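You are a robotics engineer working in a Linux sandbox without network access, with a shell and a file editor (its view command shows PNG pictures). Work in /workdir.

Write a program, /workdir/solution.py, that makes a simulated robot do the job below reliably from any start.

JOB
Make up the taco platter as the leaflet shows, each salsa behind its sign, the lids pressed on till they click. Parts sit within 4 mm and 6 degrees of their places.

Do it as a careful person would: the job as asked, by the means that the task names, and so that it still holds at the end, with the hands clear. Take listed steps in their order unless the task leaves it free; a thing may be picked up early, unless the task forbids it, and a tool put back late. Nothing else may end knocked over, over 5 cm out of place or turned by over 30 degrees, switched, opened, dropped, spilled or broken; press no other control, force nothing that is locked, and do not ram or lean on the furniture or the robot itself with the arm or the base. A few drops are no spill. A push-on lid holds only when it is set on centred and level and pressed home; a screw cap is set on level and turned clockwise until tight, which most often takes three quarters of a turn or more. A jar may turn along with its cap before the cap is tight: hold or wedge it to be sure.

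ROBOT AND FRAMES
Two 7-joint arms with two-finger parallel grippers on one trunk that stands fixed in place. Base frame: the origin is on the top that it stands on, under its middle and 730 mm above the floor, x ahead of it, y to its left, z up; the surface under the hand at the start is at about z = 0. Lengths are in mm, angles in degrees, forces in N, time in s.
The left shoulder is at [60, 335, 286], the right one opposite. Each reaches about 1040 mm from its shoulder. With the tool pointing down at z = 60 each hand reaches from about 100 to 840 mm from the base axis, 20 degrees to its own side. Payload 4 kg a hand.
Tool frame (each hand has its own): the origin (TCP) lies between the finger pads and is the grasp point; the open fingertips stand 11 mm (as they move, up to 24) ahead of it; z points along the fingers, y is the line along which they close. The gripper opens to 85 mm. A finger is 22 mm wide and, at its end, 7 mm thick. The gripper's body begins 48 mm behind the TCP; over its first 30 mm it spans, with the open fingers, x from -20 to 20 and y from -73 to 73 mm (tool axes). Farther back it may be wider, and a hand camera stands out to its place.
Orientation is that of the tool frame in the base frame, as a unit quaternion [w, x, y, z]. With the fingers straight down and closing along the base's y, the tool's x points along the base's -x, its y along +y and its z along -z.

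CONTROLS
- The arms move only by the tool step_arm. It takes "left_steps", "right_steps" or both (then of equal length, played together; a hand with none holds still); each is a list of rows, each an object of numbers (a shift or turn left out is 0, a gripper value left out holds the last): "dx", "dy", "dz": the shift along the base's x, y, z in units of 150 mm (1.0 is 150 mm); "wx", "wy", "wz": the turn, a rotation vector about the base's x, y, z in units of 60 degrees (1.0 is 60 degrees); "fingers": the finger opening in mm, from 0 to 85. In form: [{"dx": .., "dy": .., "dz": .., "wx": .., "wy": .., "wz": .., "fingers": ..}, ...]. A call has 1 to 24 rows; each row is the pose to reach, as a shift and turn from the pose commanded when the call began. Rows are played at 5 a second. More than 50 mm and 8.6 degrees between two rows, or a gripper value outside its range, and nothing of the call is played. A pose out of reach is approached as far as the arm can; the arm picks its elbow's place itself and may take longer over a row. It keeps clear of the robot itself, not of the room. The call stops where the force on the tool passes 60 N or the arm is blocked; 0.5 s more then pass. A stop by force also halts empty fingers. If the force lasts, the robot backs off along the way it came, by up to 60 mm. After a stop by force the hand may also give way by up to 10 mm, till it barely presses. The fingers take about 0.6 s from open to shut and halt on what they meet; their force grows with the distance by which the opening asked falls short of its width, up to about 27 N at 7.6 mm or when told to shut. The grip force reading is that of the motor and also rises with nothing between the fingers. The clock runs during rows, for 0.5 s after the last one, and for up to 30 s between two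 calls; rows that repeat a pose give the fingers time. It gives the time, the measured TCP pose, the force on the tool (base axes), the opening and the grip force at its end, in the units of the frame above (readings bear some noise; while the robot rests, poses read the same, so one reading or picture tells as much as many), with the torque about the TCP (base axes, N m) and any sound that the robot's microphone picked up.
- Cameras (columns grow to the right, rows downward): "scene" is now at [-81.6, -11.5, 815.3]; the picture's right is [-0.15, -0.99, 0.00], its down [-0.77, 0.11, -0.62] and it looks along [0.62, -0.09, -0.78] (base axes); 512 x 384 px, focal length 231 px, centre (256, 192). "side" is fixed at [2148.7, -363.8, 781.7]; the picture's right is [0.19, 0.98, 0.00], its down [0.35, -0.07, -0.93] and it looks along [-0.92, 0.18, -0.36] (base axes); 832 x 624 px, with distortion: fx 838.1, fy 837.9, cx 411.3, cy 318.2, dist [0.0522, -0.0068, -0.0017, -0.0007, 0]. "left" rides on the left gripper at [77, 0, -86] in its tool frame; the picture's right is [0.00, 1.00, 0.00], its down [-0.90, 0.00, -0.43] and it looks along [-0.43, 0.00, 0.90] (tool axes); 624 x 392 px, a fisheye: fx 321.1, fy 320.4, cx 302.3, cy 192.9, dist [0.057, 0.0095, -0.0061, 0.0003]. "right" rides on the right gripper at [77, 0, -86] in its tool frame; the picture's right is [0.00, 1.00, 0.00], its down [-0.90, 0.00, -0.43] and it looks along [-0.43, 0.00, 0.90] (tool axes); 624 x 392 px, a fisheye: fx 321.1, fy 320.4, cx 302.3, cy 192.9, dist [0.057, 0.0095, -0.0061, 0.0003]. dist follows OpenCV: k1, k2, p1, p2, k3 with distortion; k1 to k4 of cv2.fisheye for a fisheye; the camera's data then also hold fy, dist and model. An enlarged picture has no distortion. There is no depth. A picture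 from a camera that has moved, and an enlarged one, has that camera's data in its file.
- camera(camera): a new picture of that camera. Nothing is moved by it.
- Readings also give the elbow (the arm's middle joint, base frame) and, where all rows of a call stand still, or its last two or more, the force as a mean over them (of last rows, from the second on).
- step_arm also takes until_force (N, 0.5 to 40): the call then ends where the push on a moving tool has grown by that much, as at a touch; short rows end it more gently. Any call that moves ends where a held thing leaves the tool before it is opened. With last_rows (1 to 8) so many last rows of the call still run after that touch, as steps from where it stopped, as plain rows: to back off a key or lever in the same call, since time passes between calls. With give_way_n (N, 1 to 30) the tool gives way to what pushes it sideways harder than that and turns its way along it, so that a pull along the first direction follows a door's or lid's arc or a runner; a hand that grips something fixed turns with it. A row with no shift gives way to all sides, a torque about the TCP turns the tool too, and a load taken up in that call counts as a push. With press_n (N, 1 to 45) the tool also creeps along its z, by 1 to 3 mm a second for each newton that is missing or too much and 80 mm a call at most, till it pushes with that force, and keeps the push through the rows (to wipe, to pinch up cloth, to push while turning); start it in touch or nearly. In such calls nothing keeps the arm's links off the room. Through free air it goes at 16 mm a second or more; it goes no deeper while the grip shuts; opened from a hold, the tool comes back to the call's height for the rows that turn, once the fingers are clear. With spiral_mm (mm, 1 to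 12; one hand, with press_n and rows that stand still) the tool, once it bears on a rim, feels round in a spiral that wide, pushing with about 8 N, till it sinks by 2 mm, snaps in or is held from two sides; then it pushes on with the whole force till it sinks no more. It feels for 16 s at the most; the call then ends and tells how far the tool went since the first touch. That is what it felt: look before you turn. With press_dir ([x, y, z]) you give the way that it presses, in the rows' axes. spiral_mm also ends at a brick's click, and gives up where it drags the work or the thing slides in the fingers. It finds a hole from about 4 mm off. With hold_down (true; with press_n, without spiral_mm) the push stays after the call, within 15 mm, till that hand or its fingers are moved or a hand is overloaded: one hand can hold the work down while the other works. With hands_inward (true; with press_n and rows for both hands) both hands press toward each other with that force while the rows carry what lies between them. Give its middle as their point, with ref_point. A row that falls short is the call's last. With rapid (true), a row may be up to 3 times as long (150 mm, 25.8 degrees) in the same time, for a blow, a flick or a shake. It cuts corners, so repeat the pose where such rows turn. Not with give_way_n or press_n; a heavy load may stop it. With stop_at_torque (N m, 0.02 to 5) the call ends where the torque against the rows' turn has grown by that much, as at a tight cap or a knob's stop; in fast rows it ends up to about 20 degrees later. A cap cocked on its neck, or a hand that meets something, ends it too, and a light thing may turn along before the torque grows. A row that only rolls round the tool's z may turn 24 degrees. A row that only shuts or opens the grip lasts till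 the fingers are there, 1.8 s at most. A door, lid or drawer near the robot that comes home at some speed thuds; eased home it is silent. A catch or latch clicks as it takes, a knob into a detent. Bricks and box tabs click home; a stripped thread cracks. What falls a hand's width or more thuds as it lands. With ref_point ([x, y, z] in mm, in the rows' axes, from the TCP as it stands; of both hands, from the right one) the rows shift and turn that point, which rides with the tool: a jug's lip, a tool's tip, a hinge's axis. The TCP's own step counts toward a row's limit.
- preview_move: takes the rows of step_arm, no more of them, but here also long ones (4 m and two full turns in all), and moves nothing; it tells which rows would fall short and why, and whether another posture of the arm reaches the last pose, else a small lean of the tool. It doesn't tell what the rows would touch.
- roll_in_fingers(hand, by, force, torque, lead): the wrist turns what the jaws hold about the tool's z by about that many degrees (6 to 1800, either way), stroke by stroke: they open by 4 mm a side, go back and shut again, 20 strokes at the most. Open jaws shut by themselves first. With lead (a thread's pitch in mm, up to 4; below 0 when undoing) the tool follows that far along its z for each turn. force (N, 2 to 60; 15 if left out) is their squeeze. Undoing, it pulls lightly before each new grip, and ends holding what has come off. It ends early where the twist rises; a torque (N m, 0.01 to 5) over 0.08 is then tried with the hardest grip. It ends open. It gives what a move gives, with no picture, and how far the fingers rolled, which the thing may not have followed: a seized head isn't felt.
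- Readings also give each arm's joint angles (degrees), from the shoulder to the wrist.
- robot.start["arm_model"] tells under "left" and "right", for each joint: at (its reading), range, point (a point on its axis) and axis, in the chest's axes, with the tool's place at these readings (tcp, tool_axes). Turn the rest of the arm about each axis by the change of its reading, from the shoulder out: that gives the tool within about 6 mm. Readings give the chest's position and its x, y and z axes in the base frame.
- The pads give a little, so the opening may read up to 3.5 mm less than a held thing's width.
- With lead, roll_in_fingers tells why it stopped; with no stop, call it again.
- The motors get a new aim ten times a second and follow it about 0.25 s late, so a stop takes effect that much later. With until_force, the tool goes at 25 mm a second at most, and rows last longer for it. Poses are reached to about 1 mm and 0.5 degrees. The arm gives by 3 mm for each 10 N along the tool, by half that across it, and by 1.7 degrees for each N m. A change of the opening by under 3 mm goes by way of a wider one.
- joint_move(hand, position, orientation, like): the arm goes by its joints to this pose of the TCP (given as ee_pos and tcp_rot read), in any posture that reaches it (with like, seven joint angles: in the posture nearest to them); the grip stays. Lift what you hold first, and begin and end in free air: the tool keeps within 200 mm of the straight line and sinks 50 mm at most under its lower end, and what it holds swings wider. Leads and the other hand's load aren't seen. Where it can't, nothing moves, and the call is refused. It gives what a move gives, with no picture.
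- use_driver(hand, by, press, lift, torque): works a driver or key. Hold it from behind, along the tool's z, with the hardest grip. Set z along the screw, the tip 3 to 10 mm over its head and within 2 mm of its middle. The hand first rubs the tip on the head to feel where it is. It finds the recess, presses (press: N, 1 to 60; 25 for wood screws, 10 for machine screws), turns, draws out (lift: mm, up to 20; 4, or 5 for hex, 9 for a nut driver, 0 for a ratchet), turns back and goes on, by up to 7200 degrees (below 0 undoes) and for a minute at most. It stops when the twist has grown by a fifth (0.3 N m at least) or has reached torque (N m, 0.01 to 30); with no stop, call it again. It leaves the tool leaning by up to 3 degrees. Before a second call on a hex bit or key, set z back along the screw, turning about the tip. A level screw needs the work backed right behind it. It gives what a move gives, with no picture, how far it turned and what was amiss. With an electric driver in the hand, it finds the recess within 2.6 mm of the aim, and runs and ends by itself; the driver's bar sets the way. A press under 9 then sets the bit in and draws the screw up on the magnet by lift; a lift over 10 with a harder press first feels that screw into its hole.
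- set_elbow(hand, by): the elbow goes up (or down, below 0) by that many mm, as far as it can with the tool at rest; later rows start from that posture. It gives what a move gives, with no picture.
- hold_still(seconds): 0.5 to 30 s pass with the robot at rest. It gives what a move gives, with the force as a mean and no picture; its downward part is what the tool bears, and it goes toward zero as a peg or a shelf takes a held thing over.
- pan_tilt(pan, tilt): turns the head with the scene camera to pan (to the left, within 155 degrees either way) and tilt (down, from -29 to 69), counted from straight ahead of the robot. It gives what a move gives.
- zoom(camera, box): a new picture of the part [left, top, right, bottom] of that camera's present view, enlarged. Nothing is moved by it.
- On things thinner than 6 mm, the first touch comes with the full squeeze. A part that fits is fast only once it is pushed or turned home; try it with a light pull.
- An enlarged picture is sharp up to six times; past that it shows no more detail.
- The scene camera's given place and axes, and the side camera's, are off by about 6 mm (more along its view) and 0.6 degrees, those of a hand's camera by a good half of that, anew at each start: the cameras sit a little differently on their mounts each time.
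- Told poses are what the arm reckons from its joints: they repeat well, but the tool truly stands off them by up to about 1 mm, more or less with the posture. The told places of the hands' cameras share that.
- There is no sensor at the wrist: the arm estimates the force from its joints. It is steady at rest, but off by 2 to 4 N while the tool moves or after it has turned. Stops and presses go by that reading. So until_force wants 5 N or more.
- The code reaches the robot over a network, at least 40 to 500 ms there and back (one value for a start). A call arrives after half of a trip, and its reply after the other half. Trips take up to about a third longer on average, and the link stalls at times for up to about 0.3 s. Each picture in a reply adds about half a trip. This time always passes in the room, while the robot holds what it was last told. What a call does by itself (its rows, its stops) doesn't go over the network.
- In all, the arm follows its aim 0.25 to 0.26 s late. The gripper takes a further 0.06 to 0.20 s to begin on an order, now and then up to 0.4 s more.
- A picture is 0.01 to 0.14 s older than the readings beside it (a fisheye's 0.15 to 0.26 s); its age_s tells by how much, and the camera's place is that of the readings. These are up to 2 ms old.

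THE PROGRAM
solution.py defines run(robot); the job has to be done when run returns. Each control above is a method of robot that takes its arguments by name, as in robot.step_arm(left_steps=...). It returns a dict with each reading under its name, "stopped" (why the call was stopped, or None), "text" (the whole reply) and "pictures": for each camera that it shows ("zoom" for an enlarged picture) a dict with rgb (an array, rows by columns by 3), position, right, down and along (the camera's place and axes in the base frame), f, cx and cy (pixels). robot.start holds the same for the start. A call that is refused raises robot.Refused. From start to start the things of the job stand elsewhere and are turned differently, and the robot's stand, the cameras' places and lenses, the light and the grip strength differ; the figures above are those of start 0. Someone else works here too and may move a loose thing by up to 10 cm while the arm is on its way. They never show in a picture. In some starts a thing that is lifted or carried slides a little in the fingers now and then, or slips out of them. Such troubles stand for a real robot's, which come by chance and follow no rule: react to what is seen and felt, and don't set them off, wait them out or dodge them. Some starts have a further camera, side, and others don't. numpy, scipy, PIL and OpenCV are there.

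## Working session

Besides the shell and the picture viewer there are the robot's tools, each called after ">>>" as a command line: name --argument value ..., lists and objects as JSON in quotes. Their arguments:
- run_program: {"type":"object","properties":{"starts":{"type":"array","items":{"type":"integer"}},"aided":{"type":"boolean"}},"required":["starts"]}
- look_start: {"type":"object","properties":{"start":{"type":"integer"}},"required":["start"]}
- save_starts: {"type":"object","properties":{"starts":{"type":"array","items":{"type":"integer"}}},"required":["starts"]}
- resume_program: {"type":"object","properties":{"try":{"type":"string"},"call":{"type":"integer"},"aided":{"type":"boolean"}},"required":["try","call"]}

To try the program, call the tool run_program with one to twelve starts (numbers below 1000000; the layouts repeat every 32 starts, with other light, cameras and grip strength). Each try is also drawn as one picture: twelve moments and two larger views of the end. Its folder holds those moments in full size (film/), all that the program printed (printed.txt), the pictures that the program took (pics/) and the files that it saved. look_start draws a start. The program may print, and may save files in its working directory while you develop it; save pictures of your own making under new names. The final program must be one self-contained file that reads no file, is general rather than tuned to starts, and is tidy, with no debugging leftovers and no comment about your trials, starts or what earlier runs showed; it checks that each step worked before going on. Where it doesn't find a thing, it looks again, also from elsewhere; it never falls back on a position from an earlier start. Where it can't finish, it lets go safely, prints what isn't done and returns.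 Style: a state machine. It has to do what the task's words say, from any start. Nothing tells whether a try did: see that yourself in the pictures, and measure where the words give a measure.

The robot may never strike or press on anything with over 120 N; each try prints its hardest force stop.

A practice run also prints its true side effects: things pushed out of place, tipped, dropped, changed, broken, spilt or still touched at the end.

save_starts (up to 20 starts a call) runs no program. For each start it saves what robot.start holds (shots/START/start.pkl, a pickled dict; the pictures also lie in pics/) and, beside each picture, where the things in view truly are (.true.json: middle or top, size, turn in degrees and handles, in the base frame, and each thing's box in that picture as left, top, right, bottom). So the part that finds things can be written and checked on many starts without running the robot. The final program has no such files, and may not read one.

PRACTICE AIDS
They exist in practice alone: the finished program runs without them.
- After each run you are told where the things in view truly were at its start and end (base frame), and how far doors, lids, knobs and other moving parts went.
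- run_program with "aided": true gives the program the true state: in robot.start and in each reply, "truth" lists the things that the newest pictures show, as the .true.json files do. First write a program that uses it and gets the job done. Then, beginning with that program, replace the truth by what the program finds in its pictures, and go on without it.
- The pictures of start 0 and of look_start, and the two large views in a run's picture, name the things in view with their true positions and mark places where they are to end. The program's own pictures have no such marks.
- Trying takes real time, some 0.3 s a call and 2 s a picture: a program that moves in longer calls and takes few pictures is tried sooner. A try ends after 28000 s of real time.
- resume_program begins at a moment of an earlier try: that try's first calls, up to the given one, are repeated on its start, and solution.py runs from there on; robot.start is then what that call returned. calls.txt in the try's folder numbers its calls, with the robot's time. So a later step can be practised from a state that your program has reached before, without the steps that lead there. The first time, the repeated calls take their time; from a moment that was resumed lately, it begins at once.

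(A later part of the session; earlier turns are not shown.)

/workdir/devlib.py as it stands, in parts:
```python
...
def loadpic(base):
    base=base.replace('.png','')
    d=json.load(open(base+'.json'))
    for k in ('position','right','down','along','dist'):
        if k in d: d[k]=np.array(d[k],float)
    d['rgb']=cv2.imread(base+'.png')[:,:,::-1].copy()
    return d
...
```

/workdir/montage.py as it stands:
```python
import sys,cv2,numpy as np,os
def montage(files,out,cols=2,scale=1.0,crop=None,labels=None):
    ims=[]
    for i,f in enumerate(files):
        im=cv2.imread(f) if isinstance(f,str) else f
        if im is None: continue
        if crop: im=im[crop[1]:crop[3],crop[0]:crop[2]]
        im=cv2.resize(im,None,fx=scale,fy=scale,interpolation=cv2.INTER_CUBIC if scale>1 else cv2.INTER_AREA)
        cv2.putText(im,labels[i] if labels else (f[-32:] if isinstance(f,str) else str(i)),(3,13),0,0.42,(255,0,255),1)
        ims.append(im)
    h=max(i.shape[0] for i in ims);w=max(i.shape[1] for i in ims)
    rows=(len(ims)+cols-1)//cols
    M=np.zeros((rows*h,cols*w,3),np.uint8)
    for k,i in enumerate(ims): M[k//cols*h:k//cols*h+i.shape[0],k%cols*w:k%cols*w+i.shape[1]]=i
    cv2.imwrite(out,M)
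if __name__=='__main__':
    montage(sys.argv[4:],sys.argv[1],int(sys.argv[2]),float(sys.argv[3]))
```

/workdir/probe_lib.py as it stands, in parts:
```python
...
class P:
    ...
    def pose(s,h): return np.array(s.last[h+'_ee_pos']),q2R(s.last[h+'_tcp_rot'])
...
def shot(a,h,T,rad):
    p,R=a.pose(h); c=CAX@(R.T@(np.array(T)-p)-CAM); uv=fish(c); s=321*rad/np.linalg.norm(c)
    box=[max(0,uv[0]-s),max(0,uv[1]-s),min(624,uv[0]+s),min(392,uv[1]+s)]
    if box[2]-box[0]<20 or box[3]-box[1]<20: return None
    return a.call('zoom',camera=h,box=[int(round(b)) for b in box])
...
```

View /workdir/view/a.png

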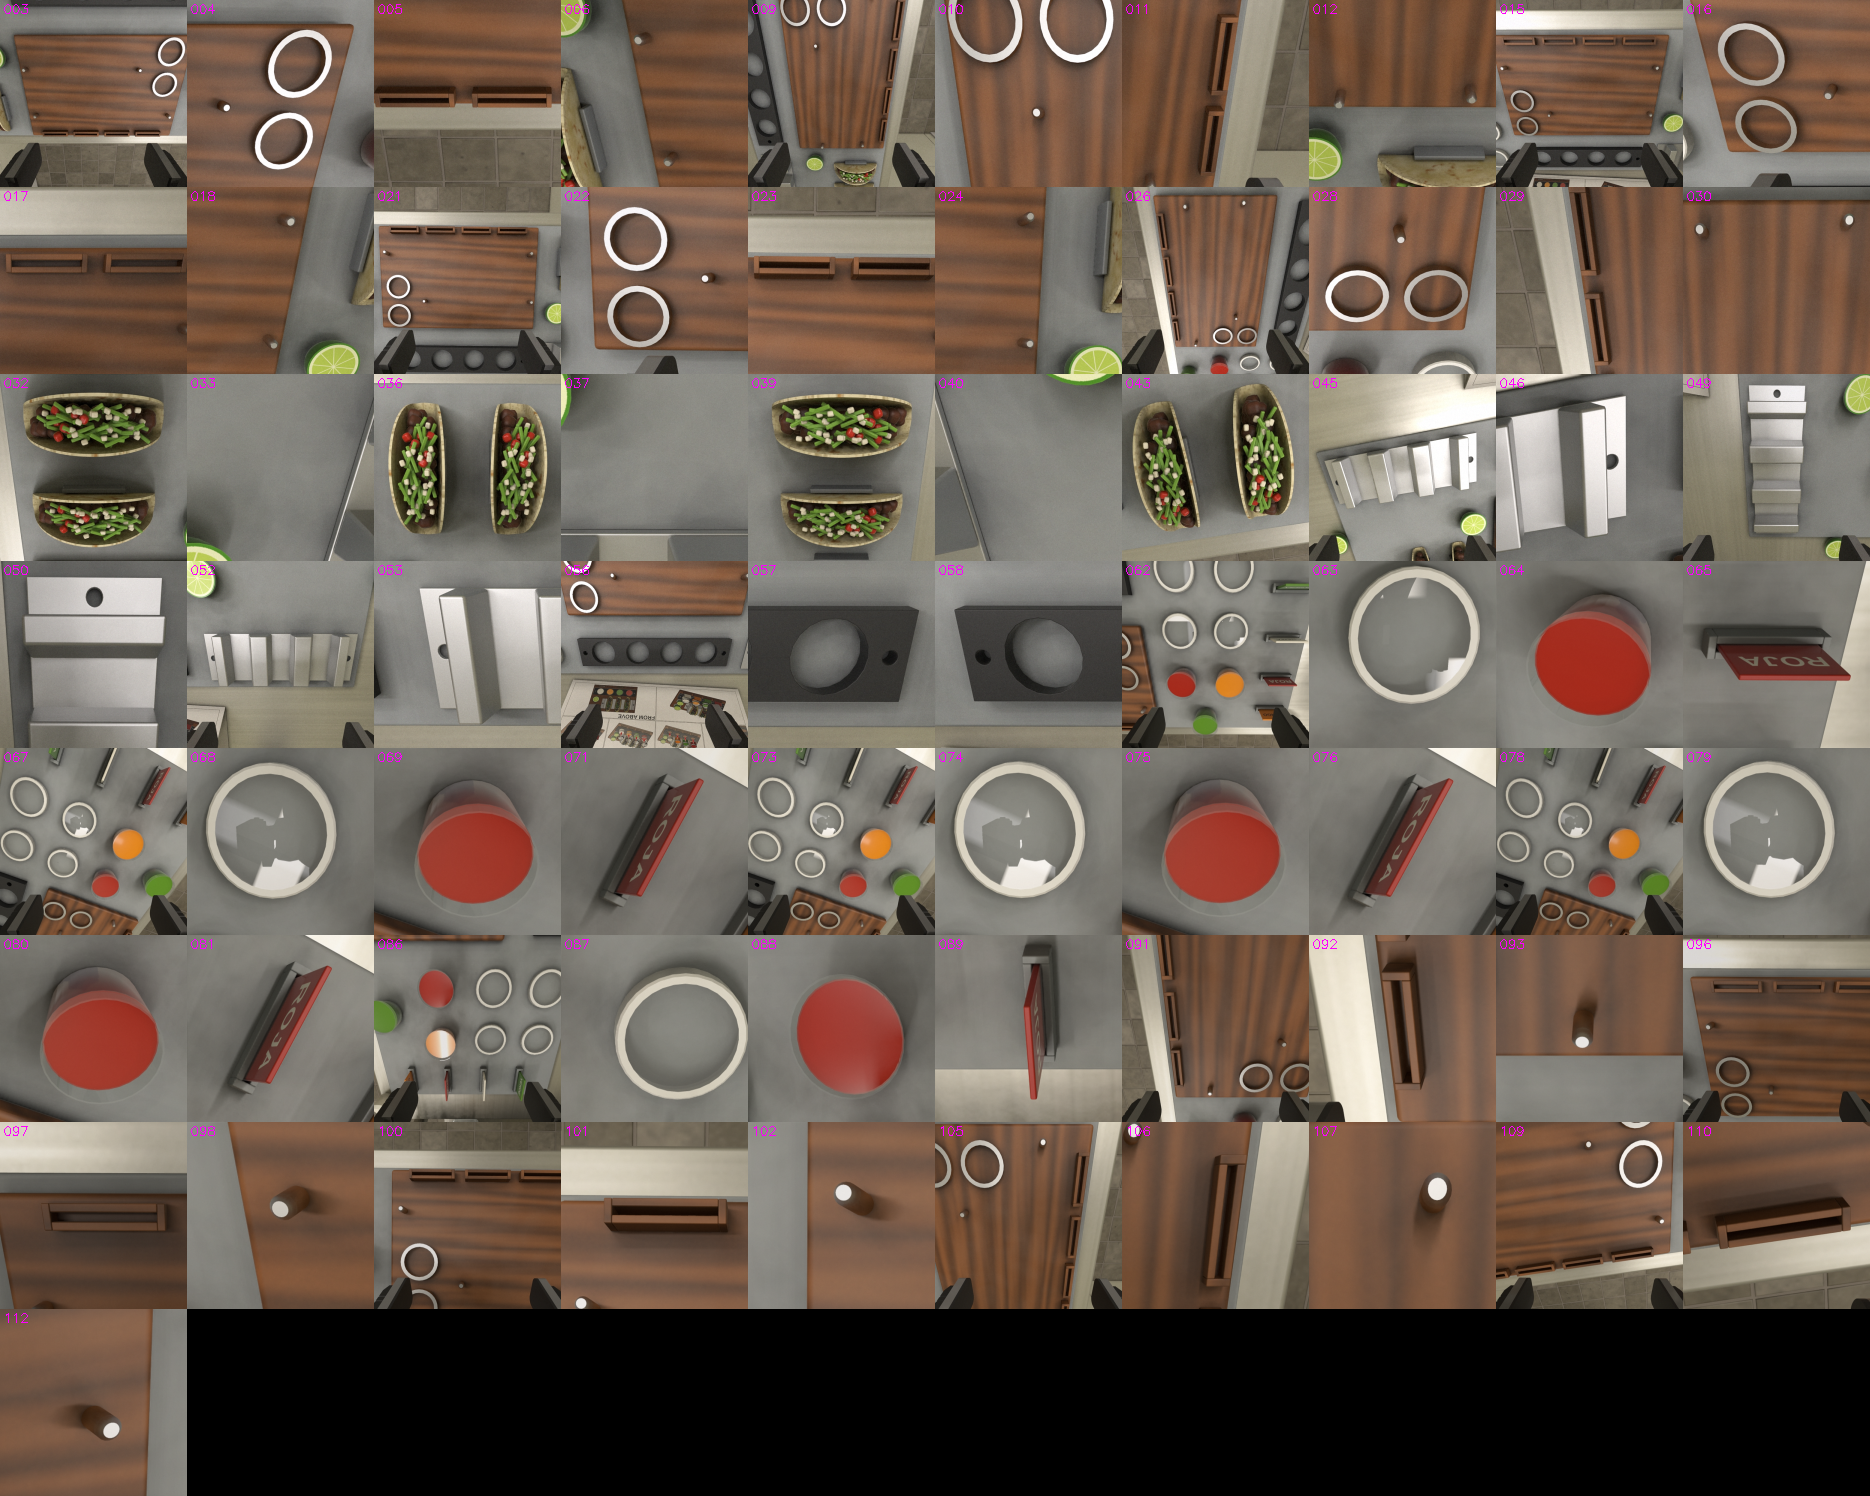

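```bash
cd /workdir; python - <<'E'
from montage import *
f=[f'runs/006_start29/pics/{i:03d}_zoom.png' for i in (98,101,53,69,87,39)]
montage(f,'view/a.png',3,1,labels=[x[-12:-9] for x in f])
E
```

```text
(no output)
```

View /workdir/view/a.png

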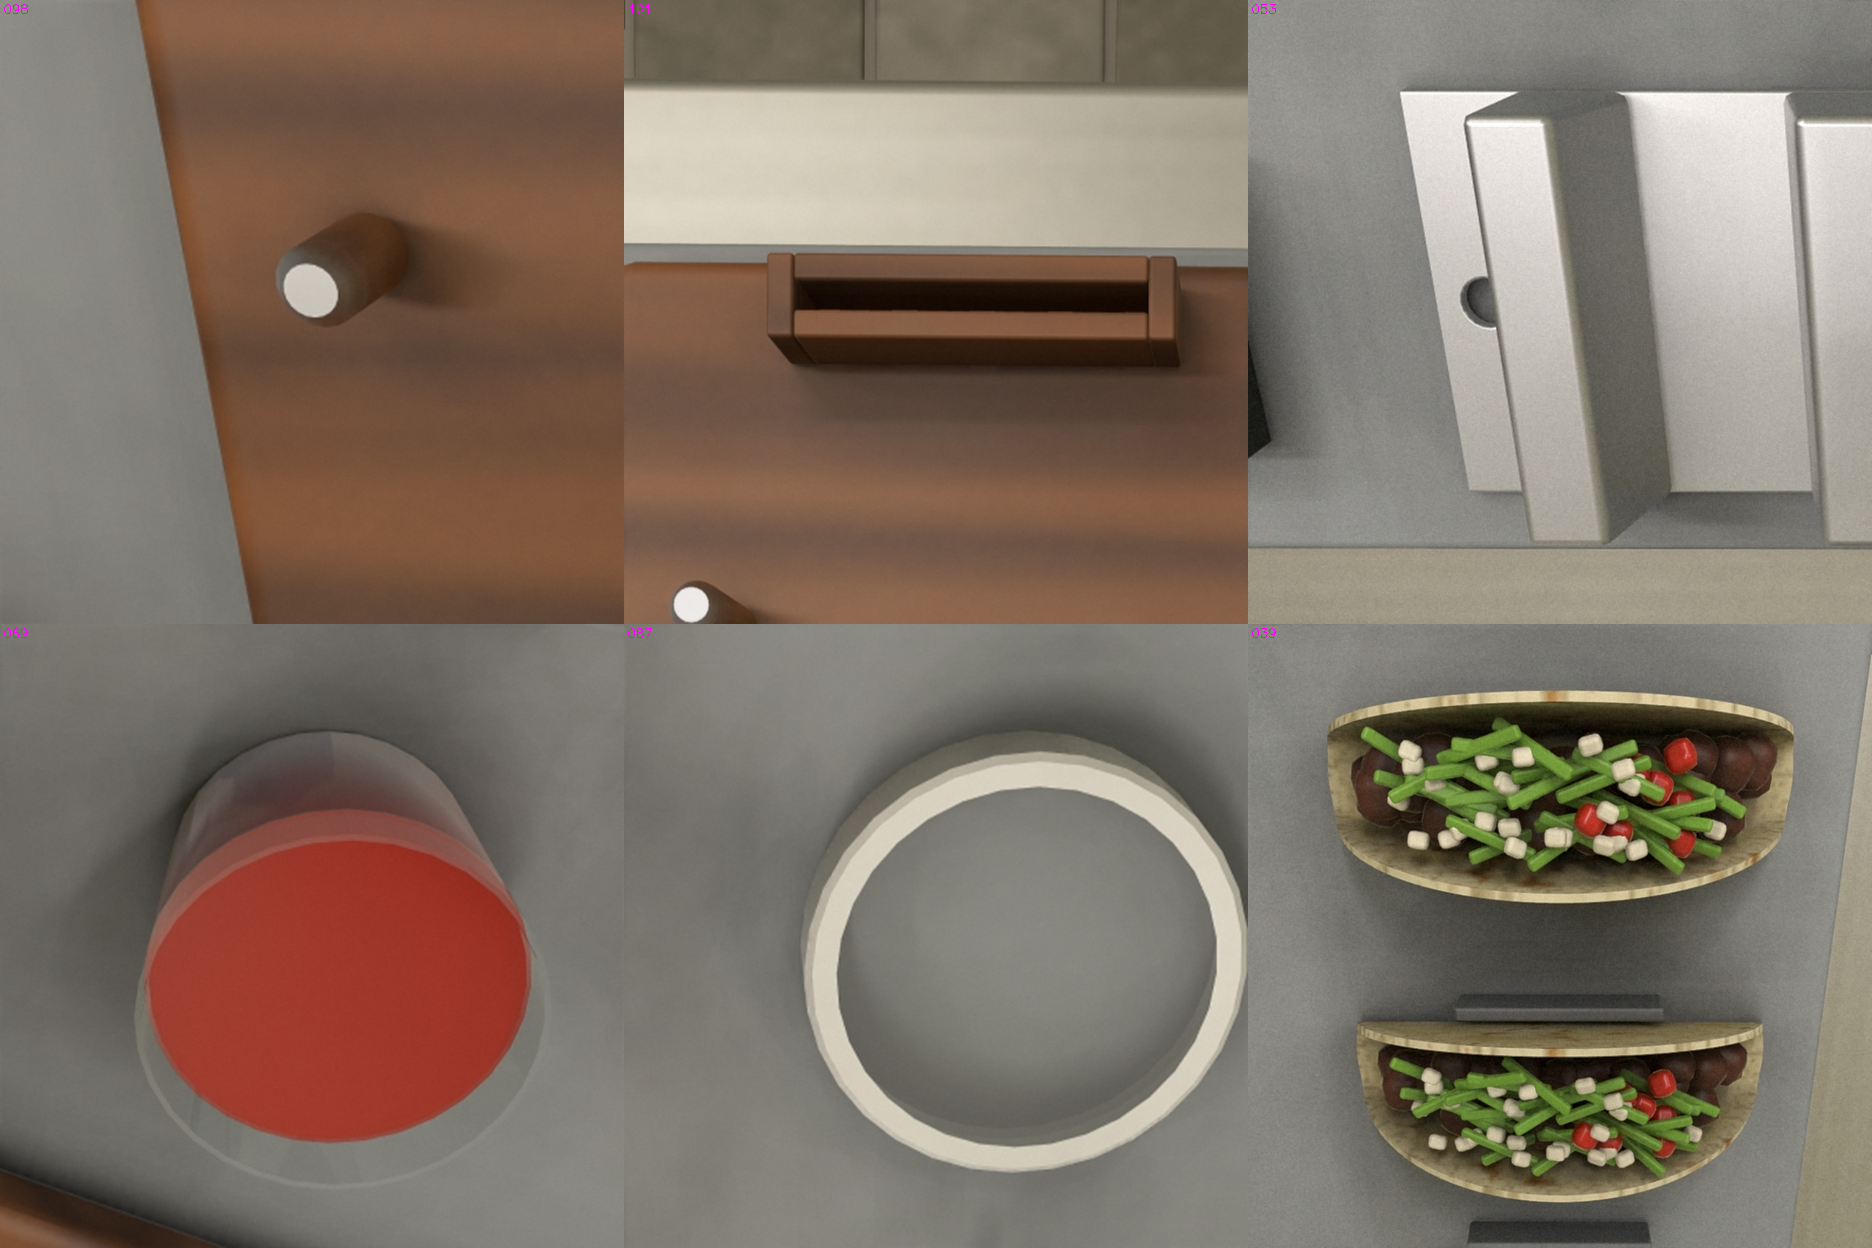

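```bash
cd /workdir; mkdir -p src; cat > src/a_geom.py <<'E'
import cv2
import numpy as np
from scipy.spatial.transform import Rotation

X, Y, Z = np.eye(3)


# ---------------------------------------------------------------- rigid frames

def frame(position=(0, 0, 0), rotation=None):
    matrix = np.eye(4)
    matrix[:3, 3] = position
    if rotation is not None:
        matrix[:3, :3] = rotation
    return matrix


def turn(axis, degrees):
    return Rotation.from_rotvec(np.asarray(axis, float) * degrees, degrees=True).as_matrix()


def turn_between(a, b):
    """The smallest rotation that takes direction a to direction b."""
    return Rotation.align_vectors([b], [a])[0].as_matrix()


def nudge(six):
    """A frame from a shift in mm and a rotation vector in degrees."""
    return frame(six[:3], turn(six[3:6], 1.0))


def rotation_vector(rotation):
    return Rotation.from_matrix(rotation).as_rotvec(degrees=True)


def inverse(matrix):
    rotation = matrix[:3, :3].T
    return frame(-rotation @ matrix[:3, 3], rotation)


def carry(matrix, points):
    return np.asarray(points, float) @ matrix[:3, :3].T + matrix[:3, 3]


def shifted(matrix, shift):
    return frame(matrix[:3, 3] + shift, matrix[:3, :3])


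def unit(vector):
    vector = np.asarray(vector, float)
    return vector / (np.linalg.norm(vector, axis=-1, keepdims=True) + 1e-12)


def azimuth(vector):
    return float(np.degrees(np.arctan2(vector[1], vector[0])))


def angle_between(a, b):
    return float(np.degrees(np.arccos(np.clip(unit(a) @ unit(b), -1, 1))))


def wrapped(degrees, period=360.0):
    return (degrees + period / 2) % period - period / 2


def heading(degrees):
    return turn(Z, degrees) @ X
E
cat > src/b_vision.py <<'E'


# ---------------------------------------------------------------- pictures and edge models

class Shot:
    """One picture with its camera. `mount` corrects the camera's told place."""

    def __init__(self, picture, mount=None):
        self.rgb = np.asarray(picture["rgb"], np.float32)
        axes = np.column_stack([picture["right"], picture["down"], picture["along"]])
        self.told = frame(picture["position"], Rotation.from_matrix(axes).as_matrix())
        self.mount = np.eye(4) if mount is None else mount
        self.focal = np.array([picture["f"], picture.get("fy", picture["f"])], float)
        self.centre = np.array([picture["cx"], picture["cy"]], float) - 0.5
        self.fisheye = np.array(picture["dist"], float) if picture.get("model") == "fisheye" else None
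        self.size = np.array(self.rgb.shape[1::-1])
        self.blinds = []
        self._blurred = {}

    @property
    def camera(self):
        return self.told @ self.mount

    def pixels(self, local):
        """Pixels of points given in the camera's own frame."""
        if self.fisheye is None:
            flat = local[..., :2] / np.maximum(local[..., 2:], 1.0)
        else:
            radius = np.hypot(local[..., 0], local[..., 1]) + 1e-9
            theta = np.arctan2(radius, local[..., 2])
            theta = theta * np.polyval(np.r_[self.fisheye[::-1], 1.0], np.minimum(theta, 1.3) ** 2)
            flat = local[..., :2] * (theta / radius)[..., None]
        return flat * self.focal + self.centre

    def project(self, points):
        return self.pixels(carry(inverse(self.camera), points))

    def rays(self, pixels):
        flat = (np.asarray(pixels, float) - self.centre) / self.focal
        if self.fisheye is not None:
            bent = np.linalg.norm(flat, axis=-1, keepdims=True) + 1e-9
            theta = bent
            for _ in range(6):
                theta = bent / np.polyval(np.r_[self.fisheye[::-1], 1.0], theta ** 2)
            flat = flat * np.tan(theta) / bent
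        local = np.concatenate([flat, np.ones_like(flat[..., :1])], -1)
        return unit(local) @ self.camera[:3, :3].T

    def on_level(self, pixels, height):
        rays, eye = self.rays(pixels), self.camera[:3, 3]
        return eye + rays * ((height - eye[2]) / np.minimum(rays[..., 2:], -1e-3))

    def holds(self, pixels, margin=3):
        return np.all((pixels >= margin) & (pixels <= self.size - 1 - margin), axis=-1)

    def sample(self, pixels, blur=0.0):
        blur = 0.0 if blur < 0.5 else 2.0 ** (round(2 * np.log2(blur)) / 2)
        if blur not in self._blurred:
            self._blurred[blur] = cv2.GaussianBlur(self.rgb, (0, 0), blur) if blur else self.rgb
        grid = np.asarray(pixels, np.float32).reshape(len(pixels), -1, 2)
        colours = cv2.remap(self._blurred[blur], grid, None, cv2.INTER_LINEAR, borderMode=cv2.BORDER_REPLICATE)
        return colours.reshape(pixels.shape[:-1] + (3,))


def hidden_by(planes, eye, points, slack=0.3):
    """Which points lie behind a convex solid, given as outward planes, as seen from the eye."""
    at_eye = planes[:, :3] @ eye + planes[:, 3] + slack
    slope = (points - eye) @ planes[:, :3].T
    crossing = -at_eye / np.where(np.abs(slope) < 1e-9, 1e-9, slope)
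    enter = np.where(slope < 0, crossing, 0.0).max(axis=1)
    leave = np.where(slope >= 0, crossing, 1.0).min(axis=1)
    return enter < leave


def hull_planes(points):
    return np.unique(ConvexHull(points).equations.round(5), axis=0)


class Outline:
    """Points on the edges of a rigid thing, each with the two faces that meet there.

    A `tint` is a colour weighting that is greater on the `inward` side of the edge; without one any
    contrast counts. A `smooth` edge shows only where it is part of the silhouette.
    """
    FIELDS = ("point", "along", "face_a", "face_b", "inward", "tint", "smooth")

    def __init__(self):
        for name in self.FIELDS:
            setattr(self, name, np.zeros((0, 3)))
        self.solids = []

    def add(self, point, along, face_a=Z, face_b=None, inward=0.0, tint=0.0, smooth=0.0):
        face_b = face_a if face_b is None else face_b
        for name, value in zip(self.FIELDS, (point, unit(along), face_a, face_b, inward, tint, smooth)):
            setattr(self, name, np.vstack([getattr(self, name), np.broadcast_to(value, np.shape(point))]))

    def line(self, start, end, count, *faces, **looks):
        start, end = np.array(start, float), np.array(end, float)
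        steps = (np.arange(count)[:, None] + 0.75) / (count + 0.5)
        self.add(start + steps * (end - start), end - start, *faces, **looks)

    def circle(self, centre, radius, count, face=Z, wall=None, hollow=False, **looks):
        """A level circle; `wall` is the (radial, upward) normal of the second face at it."""
        out = spokes(count)
        wall = None if wall is None else wall[0] * out + wall[1] * Z
        self.add(centre + radius * out, np.cross(Z, out), face, wall, inward=out if hollow else -out, **looks)

    def lathe(self, profile, centre=(0, 0, 0), sides=48, **looks):
        """The silhouette of a body of revolution; the profile runs upward as (radius, height)."""
        out, half = spokes(sides), 180.0 / sides
        for (r0, z0), (r1, z1) in zip(profile, profile[1:]):
            normal = unit((z1 - z0) * out - (r1 - r0) * Z)
            self.add(centre + (r0 + r1) / 2 * out + (z0 + z1) / 2 * Z, (r1 - r0) * out + (z1 - z0) * Z,
                     normal @ turn(Z, half), normal @ turn(Z, -half), inward=-normal, smooth=1.0, **looks)

    def solid(self, corners):
        self.solids.append(hull_planes(np.array(corners, float)))

    def showing(self, eye):
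        """Indices of the edge points that face an eye given in the thing's own frame."""
        sight = unit(eye - self.point)
        a, b = np.sum(sight * self.face_a, 1), np.sum(sight * self.face_b, 1)
        shown = np.where(self.smooth[:, 0] > 0, a * b < 0, np.maximum(a, b) > 0.08)
        shown &= np.abs(np.sum(sight * self.along, 1)) < 0.96
        index = np.flatnonzero(shown)
        for planes in self.solids:
            index = index[~hidden_by(planes, eye, self.point[index])]
        return index


def spokes(count):
    angles = (np.arange(count) + 0.5) * 2 * np.pi / count
    return np.column_stack([np.cos(angles), np.sin(angles), np.zeros(count)])


def find_edges(shot, outline, pose, reach):
    """Looks across each visible edge point, `reach` mm either way, for the edge in the picture.

    Returns the points' indices, the pixels found, the normals scaled from pixels to mm, and the
    contrast at each.
    """
    camera = shot.camera
    index = outline.showing(carry(inverse(pose), camera[:3, 3]))
    world = carry(pose, outline.point[index])
    keep = shot.holds(shot.project(world), 5)
    for planes in shot.blinds:
        keep &= ~hidden_by(planes, camera[:3, 3], world)
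    index, world = index[keep], world[keep]
    if len(index) == 0:
        return index, np.zeros((0, 2)), np.zeros((0, 2)), np.zeros(0)
    rotation = pose[:3, :3].T
    pixels = shot.project(world)
    tangent = unit(shot.project(world + 0.1 * outline.along[index] @ rotation) - pixels)
    normal = tangent @ np.array([[0, 1.0], [-1.0, 0]])
    inward = shot.project(world + 0.1 * outline.inward[index] @ rotation) - pixels
    normal *= np.where(np.sum(inward * normal, 1) < 0, -1.0, 1.0)[:, None]
    across = unit(np.cross(world - camera[:3, 3], outline.along[index] @ rotation))
    scale = np.abs(np.sum((shot.project(world + 0.1 * across) - pixels) * normal, 1)) * 10 + 1e-3
    step = max(0.7, reach * np.median(scale) / 12)
    offsets = np.arange(-15, 16) * step
    grid = (pixels[:, None, None] + offsets[:, None, None] * normal[:, None, None]
            + np.arange(-2, 3)[:, None] * max(step, 1.3) * tangent[:, None, None])
    profile = shot.sample(grid, max(0.6 * step, 0.7)).mean(axis=2)
    lag = 2 if step < 1.0 else 1
    slope = (profile[:, 2 + lag:29 + lag] - profile[:, 2 - lag:29 - lag]) * (3.0 / (2 * lag * min(step, 1.5)))
    tint = outline.tint[index]
    contrast = np.where(np.any(tint != 0, axis=1)[:, None], np.einsum("nlc,nc->nl", slope, tint),
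                        np.linalg.norm(slope, axis=2) / np.sqrt(3))
    middle = contrast[:, 1:-1]
    peak = (middle >= contrast[:, :-2]) & (middle > contrast[:, 2:]) & (middle > 0)
    distance = offsets[3:-3] / np.maximum(reach * scale, 2.5)[:, None]
    merit = np.sqrt(np.maximum(middle, 0)) * peak * np.exp(-distance ** 2)
    best = np.argmax(merit, axis=1) + 1
    rows = np.arange(len(index))
    before, at, after = (contrast[rows, best + k] for k in (-1, 0, 1))
    fraction = np.clip(0.5 * (after - before) / np.maximum(2 * at - before - after, 1e-6), -0.5, 0.5)
    found = pixels + normal * (offsets[best + 2] + fraction * step)[:, None]
    return index, found, normal / scale[:, None], np.where(merit.max(axis=1) > 0, at, 0.0)
E
cat > src/a0_head.py <<'E'
from scipy.spatial import ConvexHull
E
cat > geofit.py <<'E'
import glob,sys,pickle
from devlib import loadpic
for f in ('a0_head','a_geom','b_vision'): exec(open(f'src/{f}.py').read())
def draw(shot,outline,pose,scale=1,color=(255,0,255),img=None):
    img=shot.rgb.astype(np.uint8)[:,:,::-1].copy() if img is None else img
    idx=outline.showing(carry(inverse(pose),shot.camera[:3,3]))
    W=carry(pose,outline.point[idx])
    for pl in shot.blinds: W=W[~hidden_by(pl,shot.camera[:3,3],W)]
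    for u in shot.project(W):
        if np.all(np.abs(u)<3000): cv2.circle(img,tuple(int(v) for v in np.round(u*8)),10,color,-1,cv2.LINE_AA,3)
    return img
def geofit(build,par,free,shots,reaches,verbose=True,cutmin=0.25):
    """build(par)->(outline, posefn(shot), mountfn(shot)); free: name->sigma"""
    names=list(free); p0=dict(par); par=dict(par)
    for reach in reaches:
        o,posef,mountf=build(par); C=[]
        for s in shots:
            s.mount=mountf(s); C.append(find_edges(s,o,posef(s),reach))
        def res(b):
            o,posef,mountf=b; out=[]
            for s,(i,f,n,c) in zip(shots,C):
                out.append(np.sum((s.pixels(carry(inverse(s.told@mountf(s))@posef(s),o.point[i]))-f)*n,1))
            return np.concatenate(out)
        con=np.concatenate([c[3] for c in C]); w0=con**2/(con**2+8**2)
        r0=res(build(par)); J=[]
        for k in names:
            q=dict(par); q[k]+=0.02; J.append((res(build(q))-r0)/0.02)
        J=np.array(J).T; d=np.zeros(len(names)); S=np.array([free[k] for k in names]); off=np.array([par[k]-p0[k] for k in names])
        for it in range(8):
            r=r0+J@d; cut=max(cutmin,reach*0.35); w=w0/(1+(r/cut)**2)**2/0.5**2
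            H=J.T@(J*w[:,None])+np.diag(1/S**2)
            d=-np.linalg.solve(H,J.T@(w*r0)+off/S**2)
        for k,v in zip(names,d): par[k]+=v
    r=r0+J@d
    if verbose:
        sd=np.sqrt(np.diag(np.linalg.inv(H)))
        print('n',len(r),'median',np.median(np.abs(r[con>6])).round(3),' '.join(f'{k}={par[k]:.2f}({s:.2f})' for k,s in zip(names,sd)))
    o,posef,mountf=build(par)
    for s in shots: s.mount=mountf(s)
    return par,o,posef
def load(run,ids):
    out=[]
    for i in ids:
        f=glob.glob(f'{run}/pics/{i:03d}_*.png')[0]; s=Shot(loadpic(f)); s.id=i; out.append(s)
    return out
def show(shots,o,posef,out='view/a.png',cols=3,scale=1):
    from montage import montage
    montage([draw(s,o,posef(s)) for s in shots],out,cols,scale,labels=[str(s.id) for s in shots])
E
cat > g1.py <<'E'
from geofit import *
run='runs/006_start29'
Rr=load(run,[3,4,5,6,9,10,11,12,15,16,17,18,21,22,23,24,26,28,29,30]); Ll=load(run,[91,92,93,96,97,98,100,101,102,105,106,107,109,110,112])
for s in Rr: s.h='r'
for s in Ll: s.h='l'
par=dict(rx1=-82,rx2=-20,ry=128,ro=26,ri=21,rz=6,px1=-50,py1=-155,py2=70,px2=47,py3=-150,py4=150,pz=16,pr=2.5,sx=96,sy0=0,sp=73,sw=2.3,sl=26,sz=10,so=6.3,bx=110,by=170,bz=-2)
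for h in 'rl':
    for k in 'abcdef': par[h+'m'+k]=0.; par[h+'b'+k]=0.
BL=np.array([-.5,0,1.]); WOOD=np.array([1.,0,-1])
def build(p,slots=False):
    o=Outline()
    for x in (p['rx1'],p['rx2']):
        o.circle([x,p['ry'],p['rz']],p['ro'],40,tint=BL); o.circle([x,p['ry'],p['rz']],p['ri'],40,hollow=True,tint=BL)
    for x,y in ((p['px1'],p['py1']),(p['px1'],p['py2']),(p['px2'],p['py3']),(p['px2'],p['py4'])):
        o.circle([x,y,p['pz']],p['pr'],16,tint=Z)
    for s in (-1,1):
        o.line([s*p['bx'],-165,p['bz']],[s*p['bx'],165,p['bz']],40,s*-X+0.2*Z,inward=-s*X,tint=WOOD)
        o.line([-105,s*p['by'],p['bz']],[105,s*p['by'],p['bz']],30,s*-Y+0.2*Z,inward=-s*Y,tint=WOOD)
    if build.slots:
      for k in range(4):
        y=p['sy0']+(k-1.5)*p['sp']
        for s in (-1,1):
            o.line([p['sx']+s*p['sw'],y-24,p['sz']],[p['sx']+s*p['sw'],y+24,p['sz']],10,inward=s*X,tint=X)
            o.line([p['sx']-1.5,y+s*p['sl'],p['sz']],[p['sx']+1.5,y+s*p['sl'],p['sz']],3,inward=s*Y,tint=X)
            o.line([p['sx']+s*p['so'],y-24,p['sz']],[p['sx']+s*p['so'],y+24,p['sz']],10,s*X,inward=-s*X,tint=X)
    return o,lambda s:frame([565,-25,28])@nudge([p[s.h+'b'+k] for k in 'abcdef']),lambda s:nudge([p[s.h+'m'+k] for k in 'abcdef'])
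build.slots=False
mount={h+'m'+k:(3 if k in 'abc' else .4) for h in 'rl' for k in 'abcdef'}
bp={h+'b'+k:(1 if k in 'abc' else .1) for h in 'rl' for k in 'abcdef'}
geo={k:5 for k in 'rx1 rx2 ry ro ri rz px1 py1 py2 px2 py3 py4 pz pr'.split()}
if __name__=='__main__':
    par,o,pf=geofit(build,par,{**mount,**bp,**geo},Rr+Ll,[10,8,8,6,6,4,3,2,1.5,1,1])
    build.slots=True
    geo.update({k:3 for k in 'sx sy0 sp sw sl sz so bx by bz'.split()})
    par,o,pf=geofit(build,par,{**mount,**bp,**geo},Rr+Ll,[3,3,2,2,1.5,1,1,.7,.7])
    pickle.dump(par,open('par_board.pkl','wb'))
    show([Rr[1],Rr[2],Rr[12],Ll[1],Ll[6],Ll[7]],o,pf,scale=0.8)
E
time python g1.py
```

```text
n 4334 median 0.09 rma=0.88(0.15) rmb=0.92(0.13) rmc=-2.32(0.16) rmd=-0.25(0.02) rme=-0.19(0.03) rmf=0.08(0.07) lma=-2.78(0.20) lmb=0.69(0.21) lmc=-1.73(0.20) lmd=0.08(0.05) lme=-0.05(0.05) lmf=-0.32(0.09) rba=0.08(0.04) rbb=-0.29(0.05) rbc=0.02(0.16) rbd=0.07(0.03) rbe=0.07(0.04) rbf=-0.29(0.07) lba=-0.83(0.11) lbb=-0.31(0.10) lbc=-0.72(0.23) lbd=0.08(0.06) lbe=0.10(0.06) lbf=-0.01(0.09) rx1=-80.36(0.06) rx2=-18.16(0.05) ry=128.41(0.08) ro=25.11(0.02) ri=20.25(0.02) rz=7.20(0.14) px1=-48.27(0.06) py1=-155.56(0.10) py2=71.28(0.09) px2=52.07(0.06) py3=-150.54(0.10) py4=150.52(0.10) pz=16.21(0.15) pr=2.47(0.02)
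n 6017 median 0.077 rma=1.11(0.14) rmb=0.74(0.33) rmc=-1.64(1.73) rmd=-0.25(0.02) rme=-0.25(0.03) rmf=0.24(0.07) lma=-2.68(0.19) lmb=0.61(0.29) lmc=-1.12(1.26) lmd=0.09(0.04) lme=-0.06(0.05) lmf=-0.31(0.08) rba=0.09(0.04) rbb=-0.30(0.11) rbc=-0.01(0.66) rbd=0.07(0.02) rbe=0.10(0.04) rbf=-0.45(0.07) lba=-0.78(0.23) lbb=-0.31(0.33) lbc=-0.60(0.67) lbd=0.04(0.04) lbe=0.14(0.05) lbf=-0.02(0.09) rx1=-80.14(0.42) rx2=-18.07(0.11) ry=128.18(0.68) ro=25.07(0.13) ri=20.22(0.11) rz=7.12(0.67) px1=-48.14(0.26) py1=-155.28(0.82) py2=71.17(0.38) px2=51.99(0.28) py3=-150.30(0.79) py4=150.28(0.79) pz=16.11(0.68) pr=2.47(0.03) sx=99.05(0.52) sy0=0.09(0.06) sp=74.12(0.39) sw=2.27(0.02) sl=26.32(0.14) sz=11.12(0.67) so=6.14(0.05) bx=109.69(0.58) by=169.81(0.89) bz=-2.17(0.67)
real	0m8.385s
user	0m9.239s
sys	0m1.230s
```

View /workdir/view/a.png

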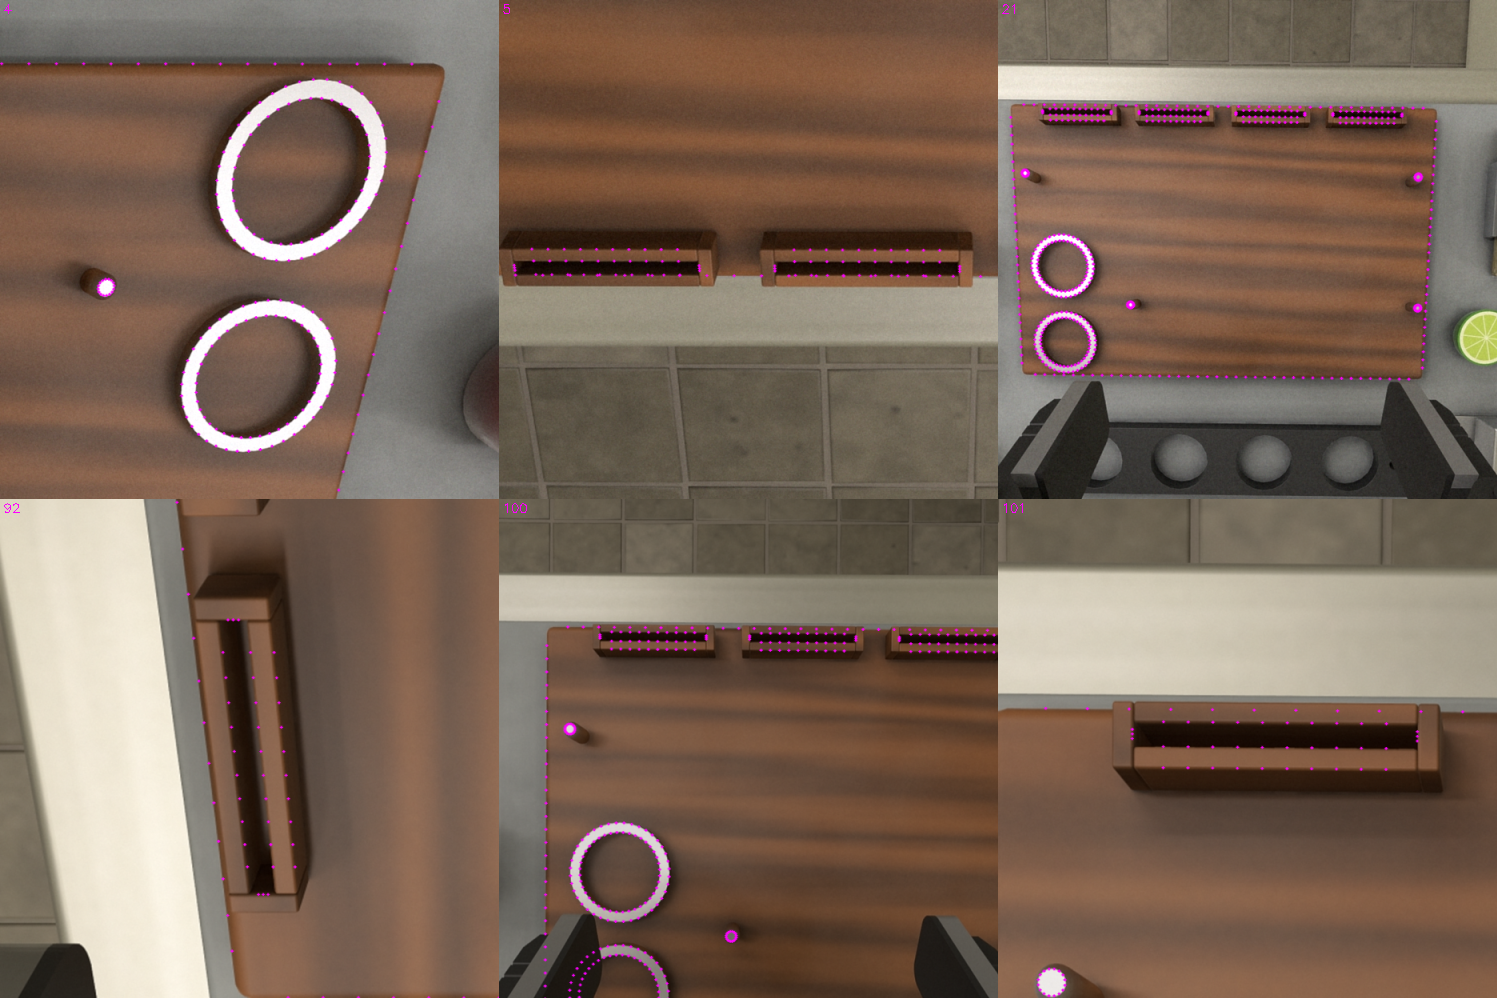

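```bash
cd /workdir; cat > g2.py <<'E'
from geofit import *
run='runs/006_start29'
pb=pickle.load(open('par_board.pkl','rb'))
M={h:nudge([pb[h+'m'+k] for k in 'abcdef']) for h in 'rl'}
from montage import montage
ims=[]
def go(name,build0,par,free,ids,h,centre,reaches,showi,yawfree=True):
    S=load(run,ids); par.update(a=0.,b=0.,c=0.,f=0.); free=dict(free,a=4,b=4)
    if yawfree: free['f']=1
    def build(p): return build0(p),(lambda s:frame(centre)@nudge([p['a'],p['b'],p['c'],0,0,p['f']])),(lambda s:M[h])
    print(name); par,o,pf=geofit(build,par,free,S,reaches)
    for i in showi: ims.append(draw(S[i],o,pf(S[i])))
def rack(p):
    o=Outline(); t=p['t']; H=p['H']; W=p['W']; L=p['L']
    for s in (-1,1):
        o.line([s*W,-L,t],[s*W,L,t],40,Z,s*X); o.line([-W,s*L,t],[W,s*L,t],12,Z,s*Y)
        o.circle([0,s*p['hy'],t],p['hr'],16)
        for y0,y1,b0,b1 in ((p['a0'],p['a1'],p['b0'],p['b1']),(p['a2'],p['a3'],p['b2'],p['b3'])):
            w=p['w']
            o.solid([[x,s*y,z] for x in (-w,w) for y,z in ((y0,H),(y1,H),(b0,t),(b1,t))])
            for y,b,d in ((y0,b0,-1),(y1,b1,1)):
                n=unit([0,s*d*(H-t),abs(b-y)])
                o.line([-w,s*y,H],[w,s*y,H],12,Z,n); o.line([-w,s*b,t],[w,s*b,t],12,n)
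                for e in (-1,1): o.line([e*w,s*y,H],[e*w,s*b,t],5,e*X,n)
            for e in (-1,1): o.line([e*w,s*y0,H],[e*w,s*y1,H],4,Z,e*X)
    return o
par=dict(t=3,H=32,W=40,L=123,hy=113,hr=5,w=40,a0=21,a1=43,b0=14,b1=50,a2=85,a3=98,b2=78,b3=98)
go('rack',rack,par,{k:3 for k in par},[45,46,49,50,52,53],'r',[380,-350,12],[5,5,4,4,3,3,2,2,1.5,1,1],[0,3,4])
def rail(p):
    o=Outline(); H=p['H'];W=p['W'];L=p['L']
    for s in (-1,1):
        o.line([s*W,-L,H],[s*W,L,H],60,Z,s*X); o.line([-W,s*L,H],[W,s*L,H],12,Z,s*Y)
        o.line([s*W,-L,0],[s*W,L,0],60,s*X); o.line([-W,s*L,0],[W,s*L,0],12,s*Y)
        o.circle([0,s*p['hy'],H],p['hr'],16)
    for k in range(4): o.circle([0,(k-1.5)*p['sp'],H],p['r'],40)
    return o
par=dict(H=14,W=30,L=162,hy=150,hr=5,sp=74,r=24)
go('rail',rail,par,dict(hy=1,hr=2,r=3,W=1,L=1,H=.3),[56,57,58],'r',[380,-25,12],[4,3,3,2,2,1,1],[0,1])
def lid(p):
    o=Outline(); W=np.ones(3)/3
    o.circle([0,0,p['H']],p['ri'],48,hollow=True,tint=W); o.circle([0,0,p['H']],p['ro'],48,tint=W)
    o.circle([0,0,p['H2']],p['r2'],48,Z,(1,0),tint=W); o.circle([0,0,0],p['r3'],48,0*Z,(1,0))
    return o
par=dict(H=12,ri=25,ro=28.3,H2=11,r2=29.2,r3=29.2)
go('lid',lid,par,{k:3 for k in par},[62,63,67,68,86,87],'l',[475,295,12],[8,6,4,3,2,2,1,1,.6,.6],[1,5],False)
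def cup(p):
    o=Outline()
    o.circle([0,0,p['H']],p['r'],48,tint=np.array([1,-.5,-.5])); o.circle([0,0,p['H2']],p['r2'],48)
    o.lathe([(p['r0'],0),((p['r0']+p['r2'])/2,21),(p['r2'],p['H2'])]); o.circle([0,0,0],p['r0'],48,0*Z,(1,0))
    return o
par=dict(H=33,r=24.5,H2=42,r2=27,r0=22)
go('cup',cup,par,{k:3 for k in par},[62,64,67,69,86,88],'l',[555,210,12],[4,3,2,2,1,1,.6,.6],[1,3],False)
def taco(p):
    o=Outline(); a=np.radians(np.linspace(8,172,40))
    for s in (-1,1):
        for d,w in ((0,1),(p['th'],-1)):
            z=p['z0']+p['H']*np.sin(a)**p['e']; x=p['L']*np.cos(a)
            P=np.column_stack([x,s*(p['w0']+z*p['k']-d),z])
            o.add(P,np.gradient(P,axis=0),inward=-s*w*Y,tint=np.array([.5,.5,0]),face_a=unit(np.column_stack([x/60,0*x,z/45+.3])))
        o.line([s*p['L2'],-8,p['z2']],[s*p['L2'],8,p['z2']],5,inward=-s*X)
    return o
par=dict(z0=3,H=42,e=1.,L=61,w0=12,k=.22,th=2.5,L2=61.5,z2=3)
go('taco',taco,par,dict(z0=4,H=4,e=.3,L=2,w0=3,k=.1,th=1,L2=2,z2=3),[32,36,39,43],'r',[605,-345,12],[4,3,3,2,2,1.5,1.5,1,1],[1,2])
def lime(p):
    o=Outline(); o.circle([0,0,p['H']],p['r'],48,tint=np.array([.5,0,.5])); o.circle([0,0,p['H']],p['r2'],48,tint=np.array([0,0,1]),hollow=True); o.circle([0,0,p['H2']],p['r3'],48,Z,(1,0),tint=np.array([0,1,-1]))
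    return o
par=dict(H=24,r=21.5,r2=19,H2=23,r3=23)
go('lime',lime,par,{k:3 for k in par},[6,9,12,15,18,21,24,45,49,52],'r',[493,-240,12],[3,2,2,1,1,.6,.6],[4],False)
montage(ims,'view/a.png',4,0.75)
E
time python g2.py
```

```text
rack
n 1418 median 0.19 t=2.79(0.15) H=30.47(0.18) W=39.70(0.04) L=123.27(0.08) hy=113.36(0.11) hr=5.00(0.07) w=39.03(0.06) a0=21.75(0.10) a1=44.62(0.09) b0=14.52(0.09) b1=52.03(0.08) a2=88.55(0.08) a3=102.25(0.09) b2=80.84(0.08) b3=102.79(0.50) a=-0.36(0.03) b=-0.09(0.03) f=-0.50(0.02)
rail
n 648 median 0.096 hy=150.08(0.15) hr=4.65(0.09) r=24.64(0.05) W=29.87(0.04) L=162.01(0.12) H=14.43(0.16) a=-0.12(0.05) b=-0.28(0.05) f=-0.45(0.02)
lid
n 888 median 0.099 H=11.66(0.16) ri=24.89(0.04) ro=29.01(0.04) H2=11.08(0.20) r2=29.09(0.04) r3=26.19(0.15) a=-10.71(0.03) b=3.13(0.03)
cup
n 678 median 0.17 H=32.68(0.20) r=25.70(0.05) H2=41.93(0.22) r2=26.08(0.06) r0=21.72(0.12) a=-0.81(0.08) b=-0.01(0.06)
taco
n 611 median 0.174 z0=4.22(2.48) H=46.66(2.46) e=1.21(0.06) L=59.59(0.60) w0=11.38(0.18) k=0.21(0.00) th=2.10(0.06) L2=61.91(0.24) z2=2.34(0.93) a=-0.71(0.07) b=-0.37(0.04) f=-0.60(0.06)
lime
n 931 median 0.157 H=24.39(0.10) r=21.52(0.05) r2=18.71(0.05) H2=24.25(0.13) r3=23.10(0.05) a=-1.80(0.05) b=0.00(0.07)
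real	0m4.204s
user	0m4.170s
sys	0m0.223s
```

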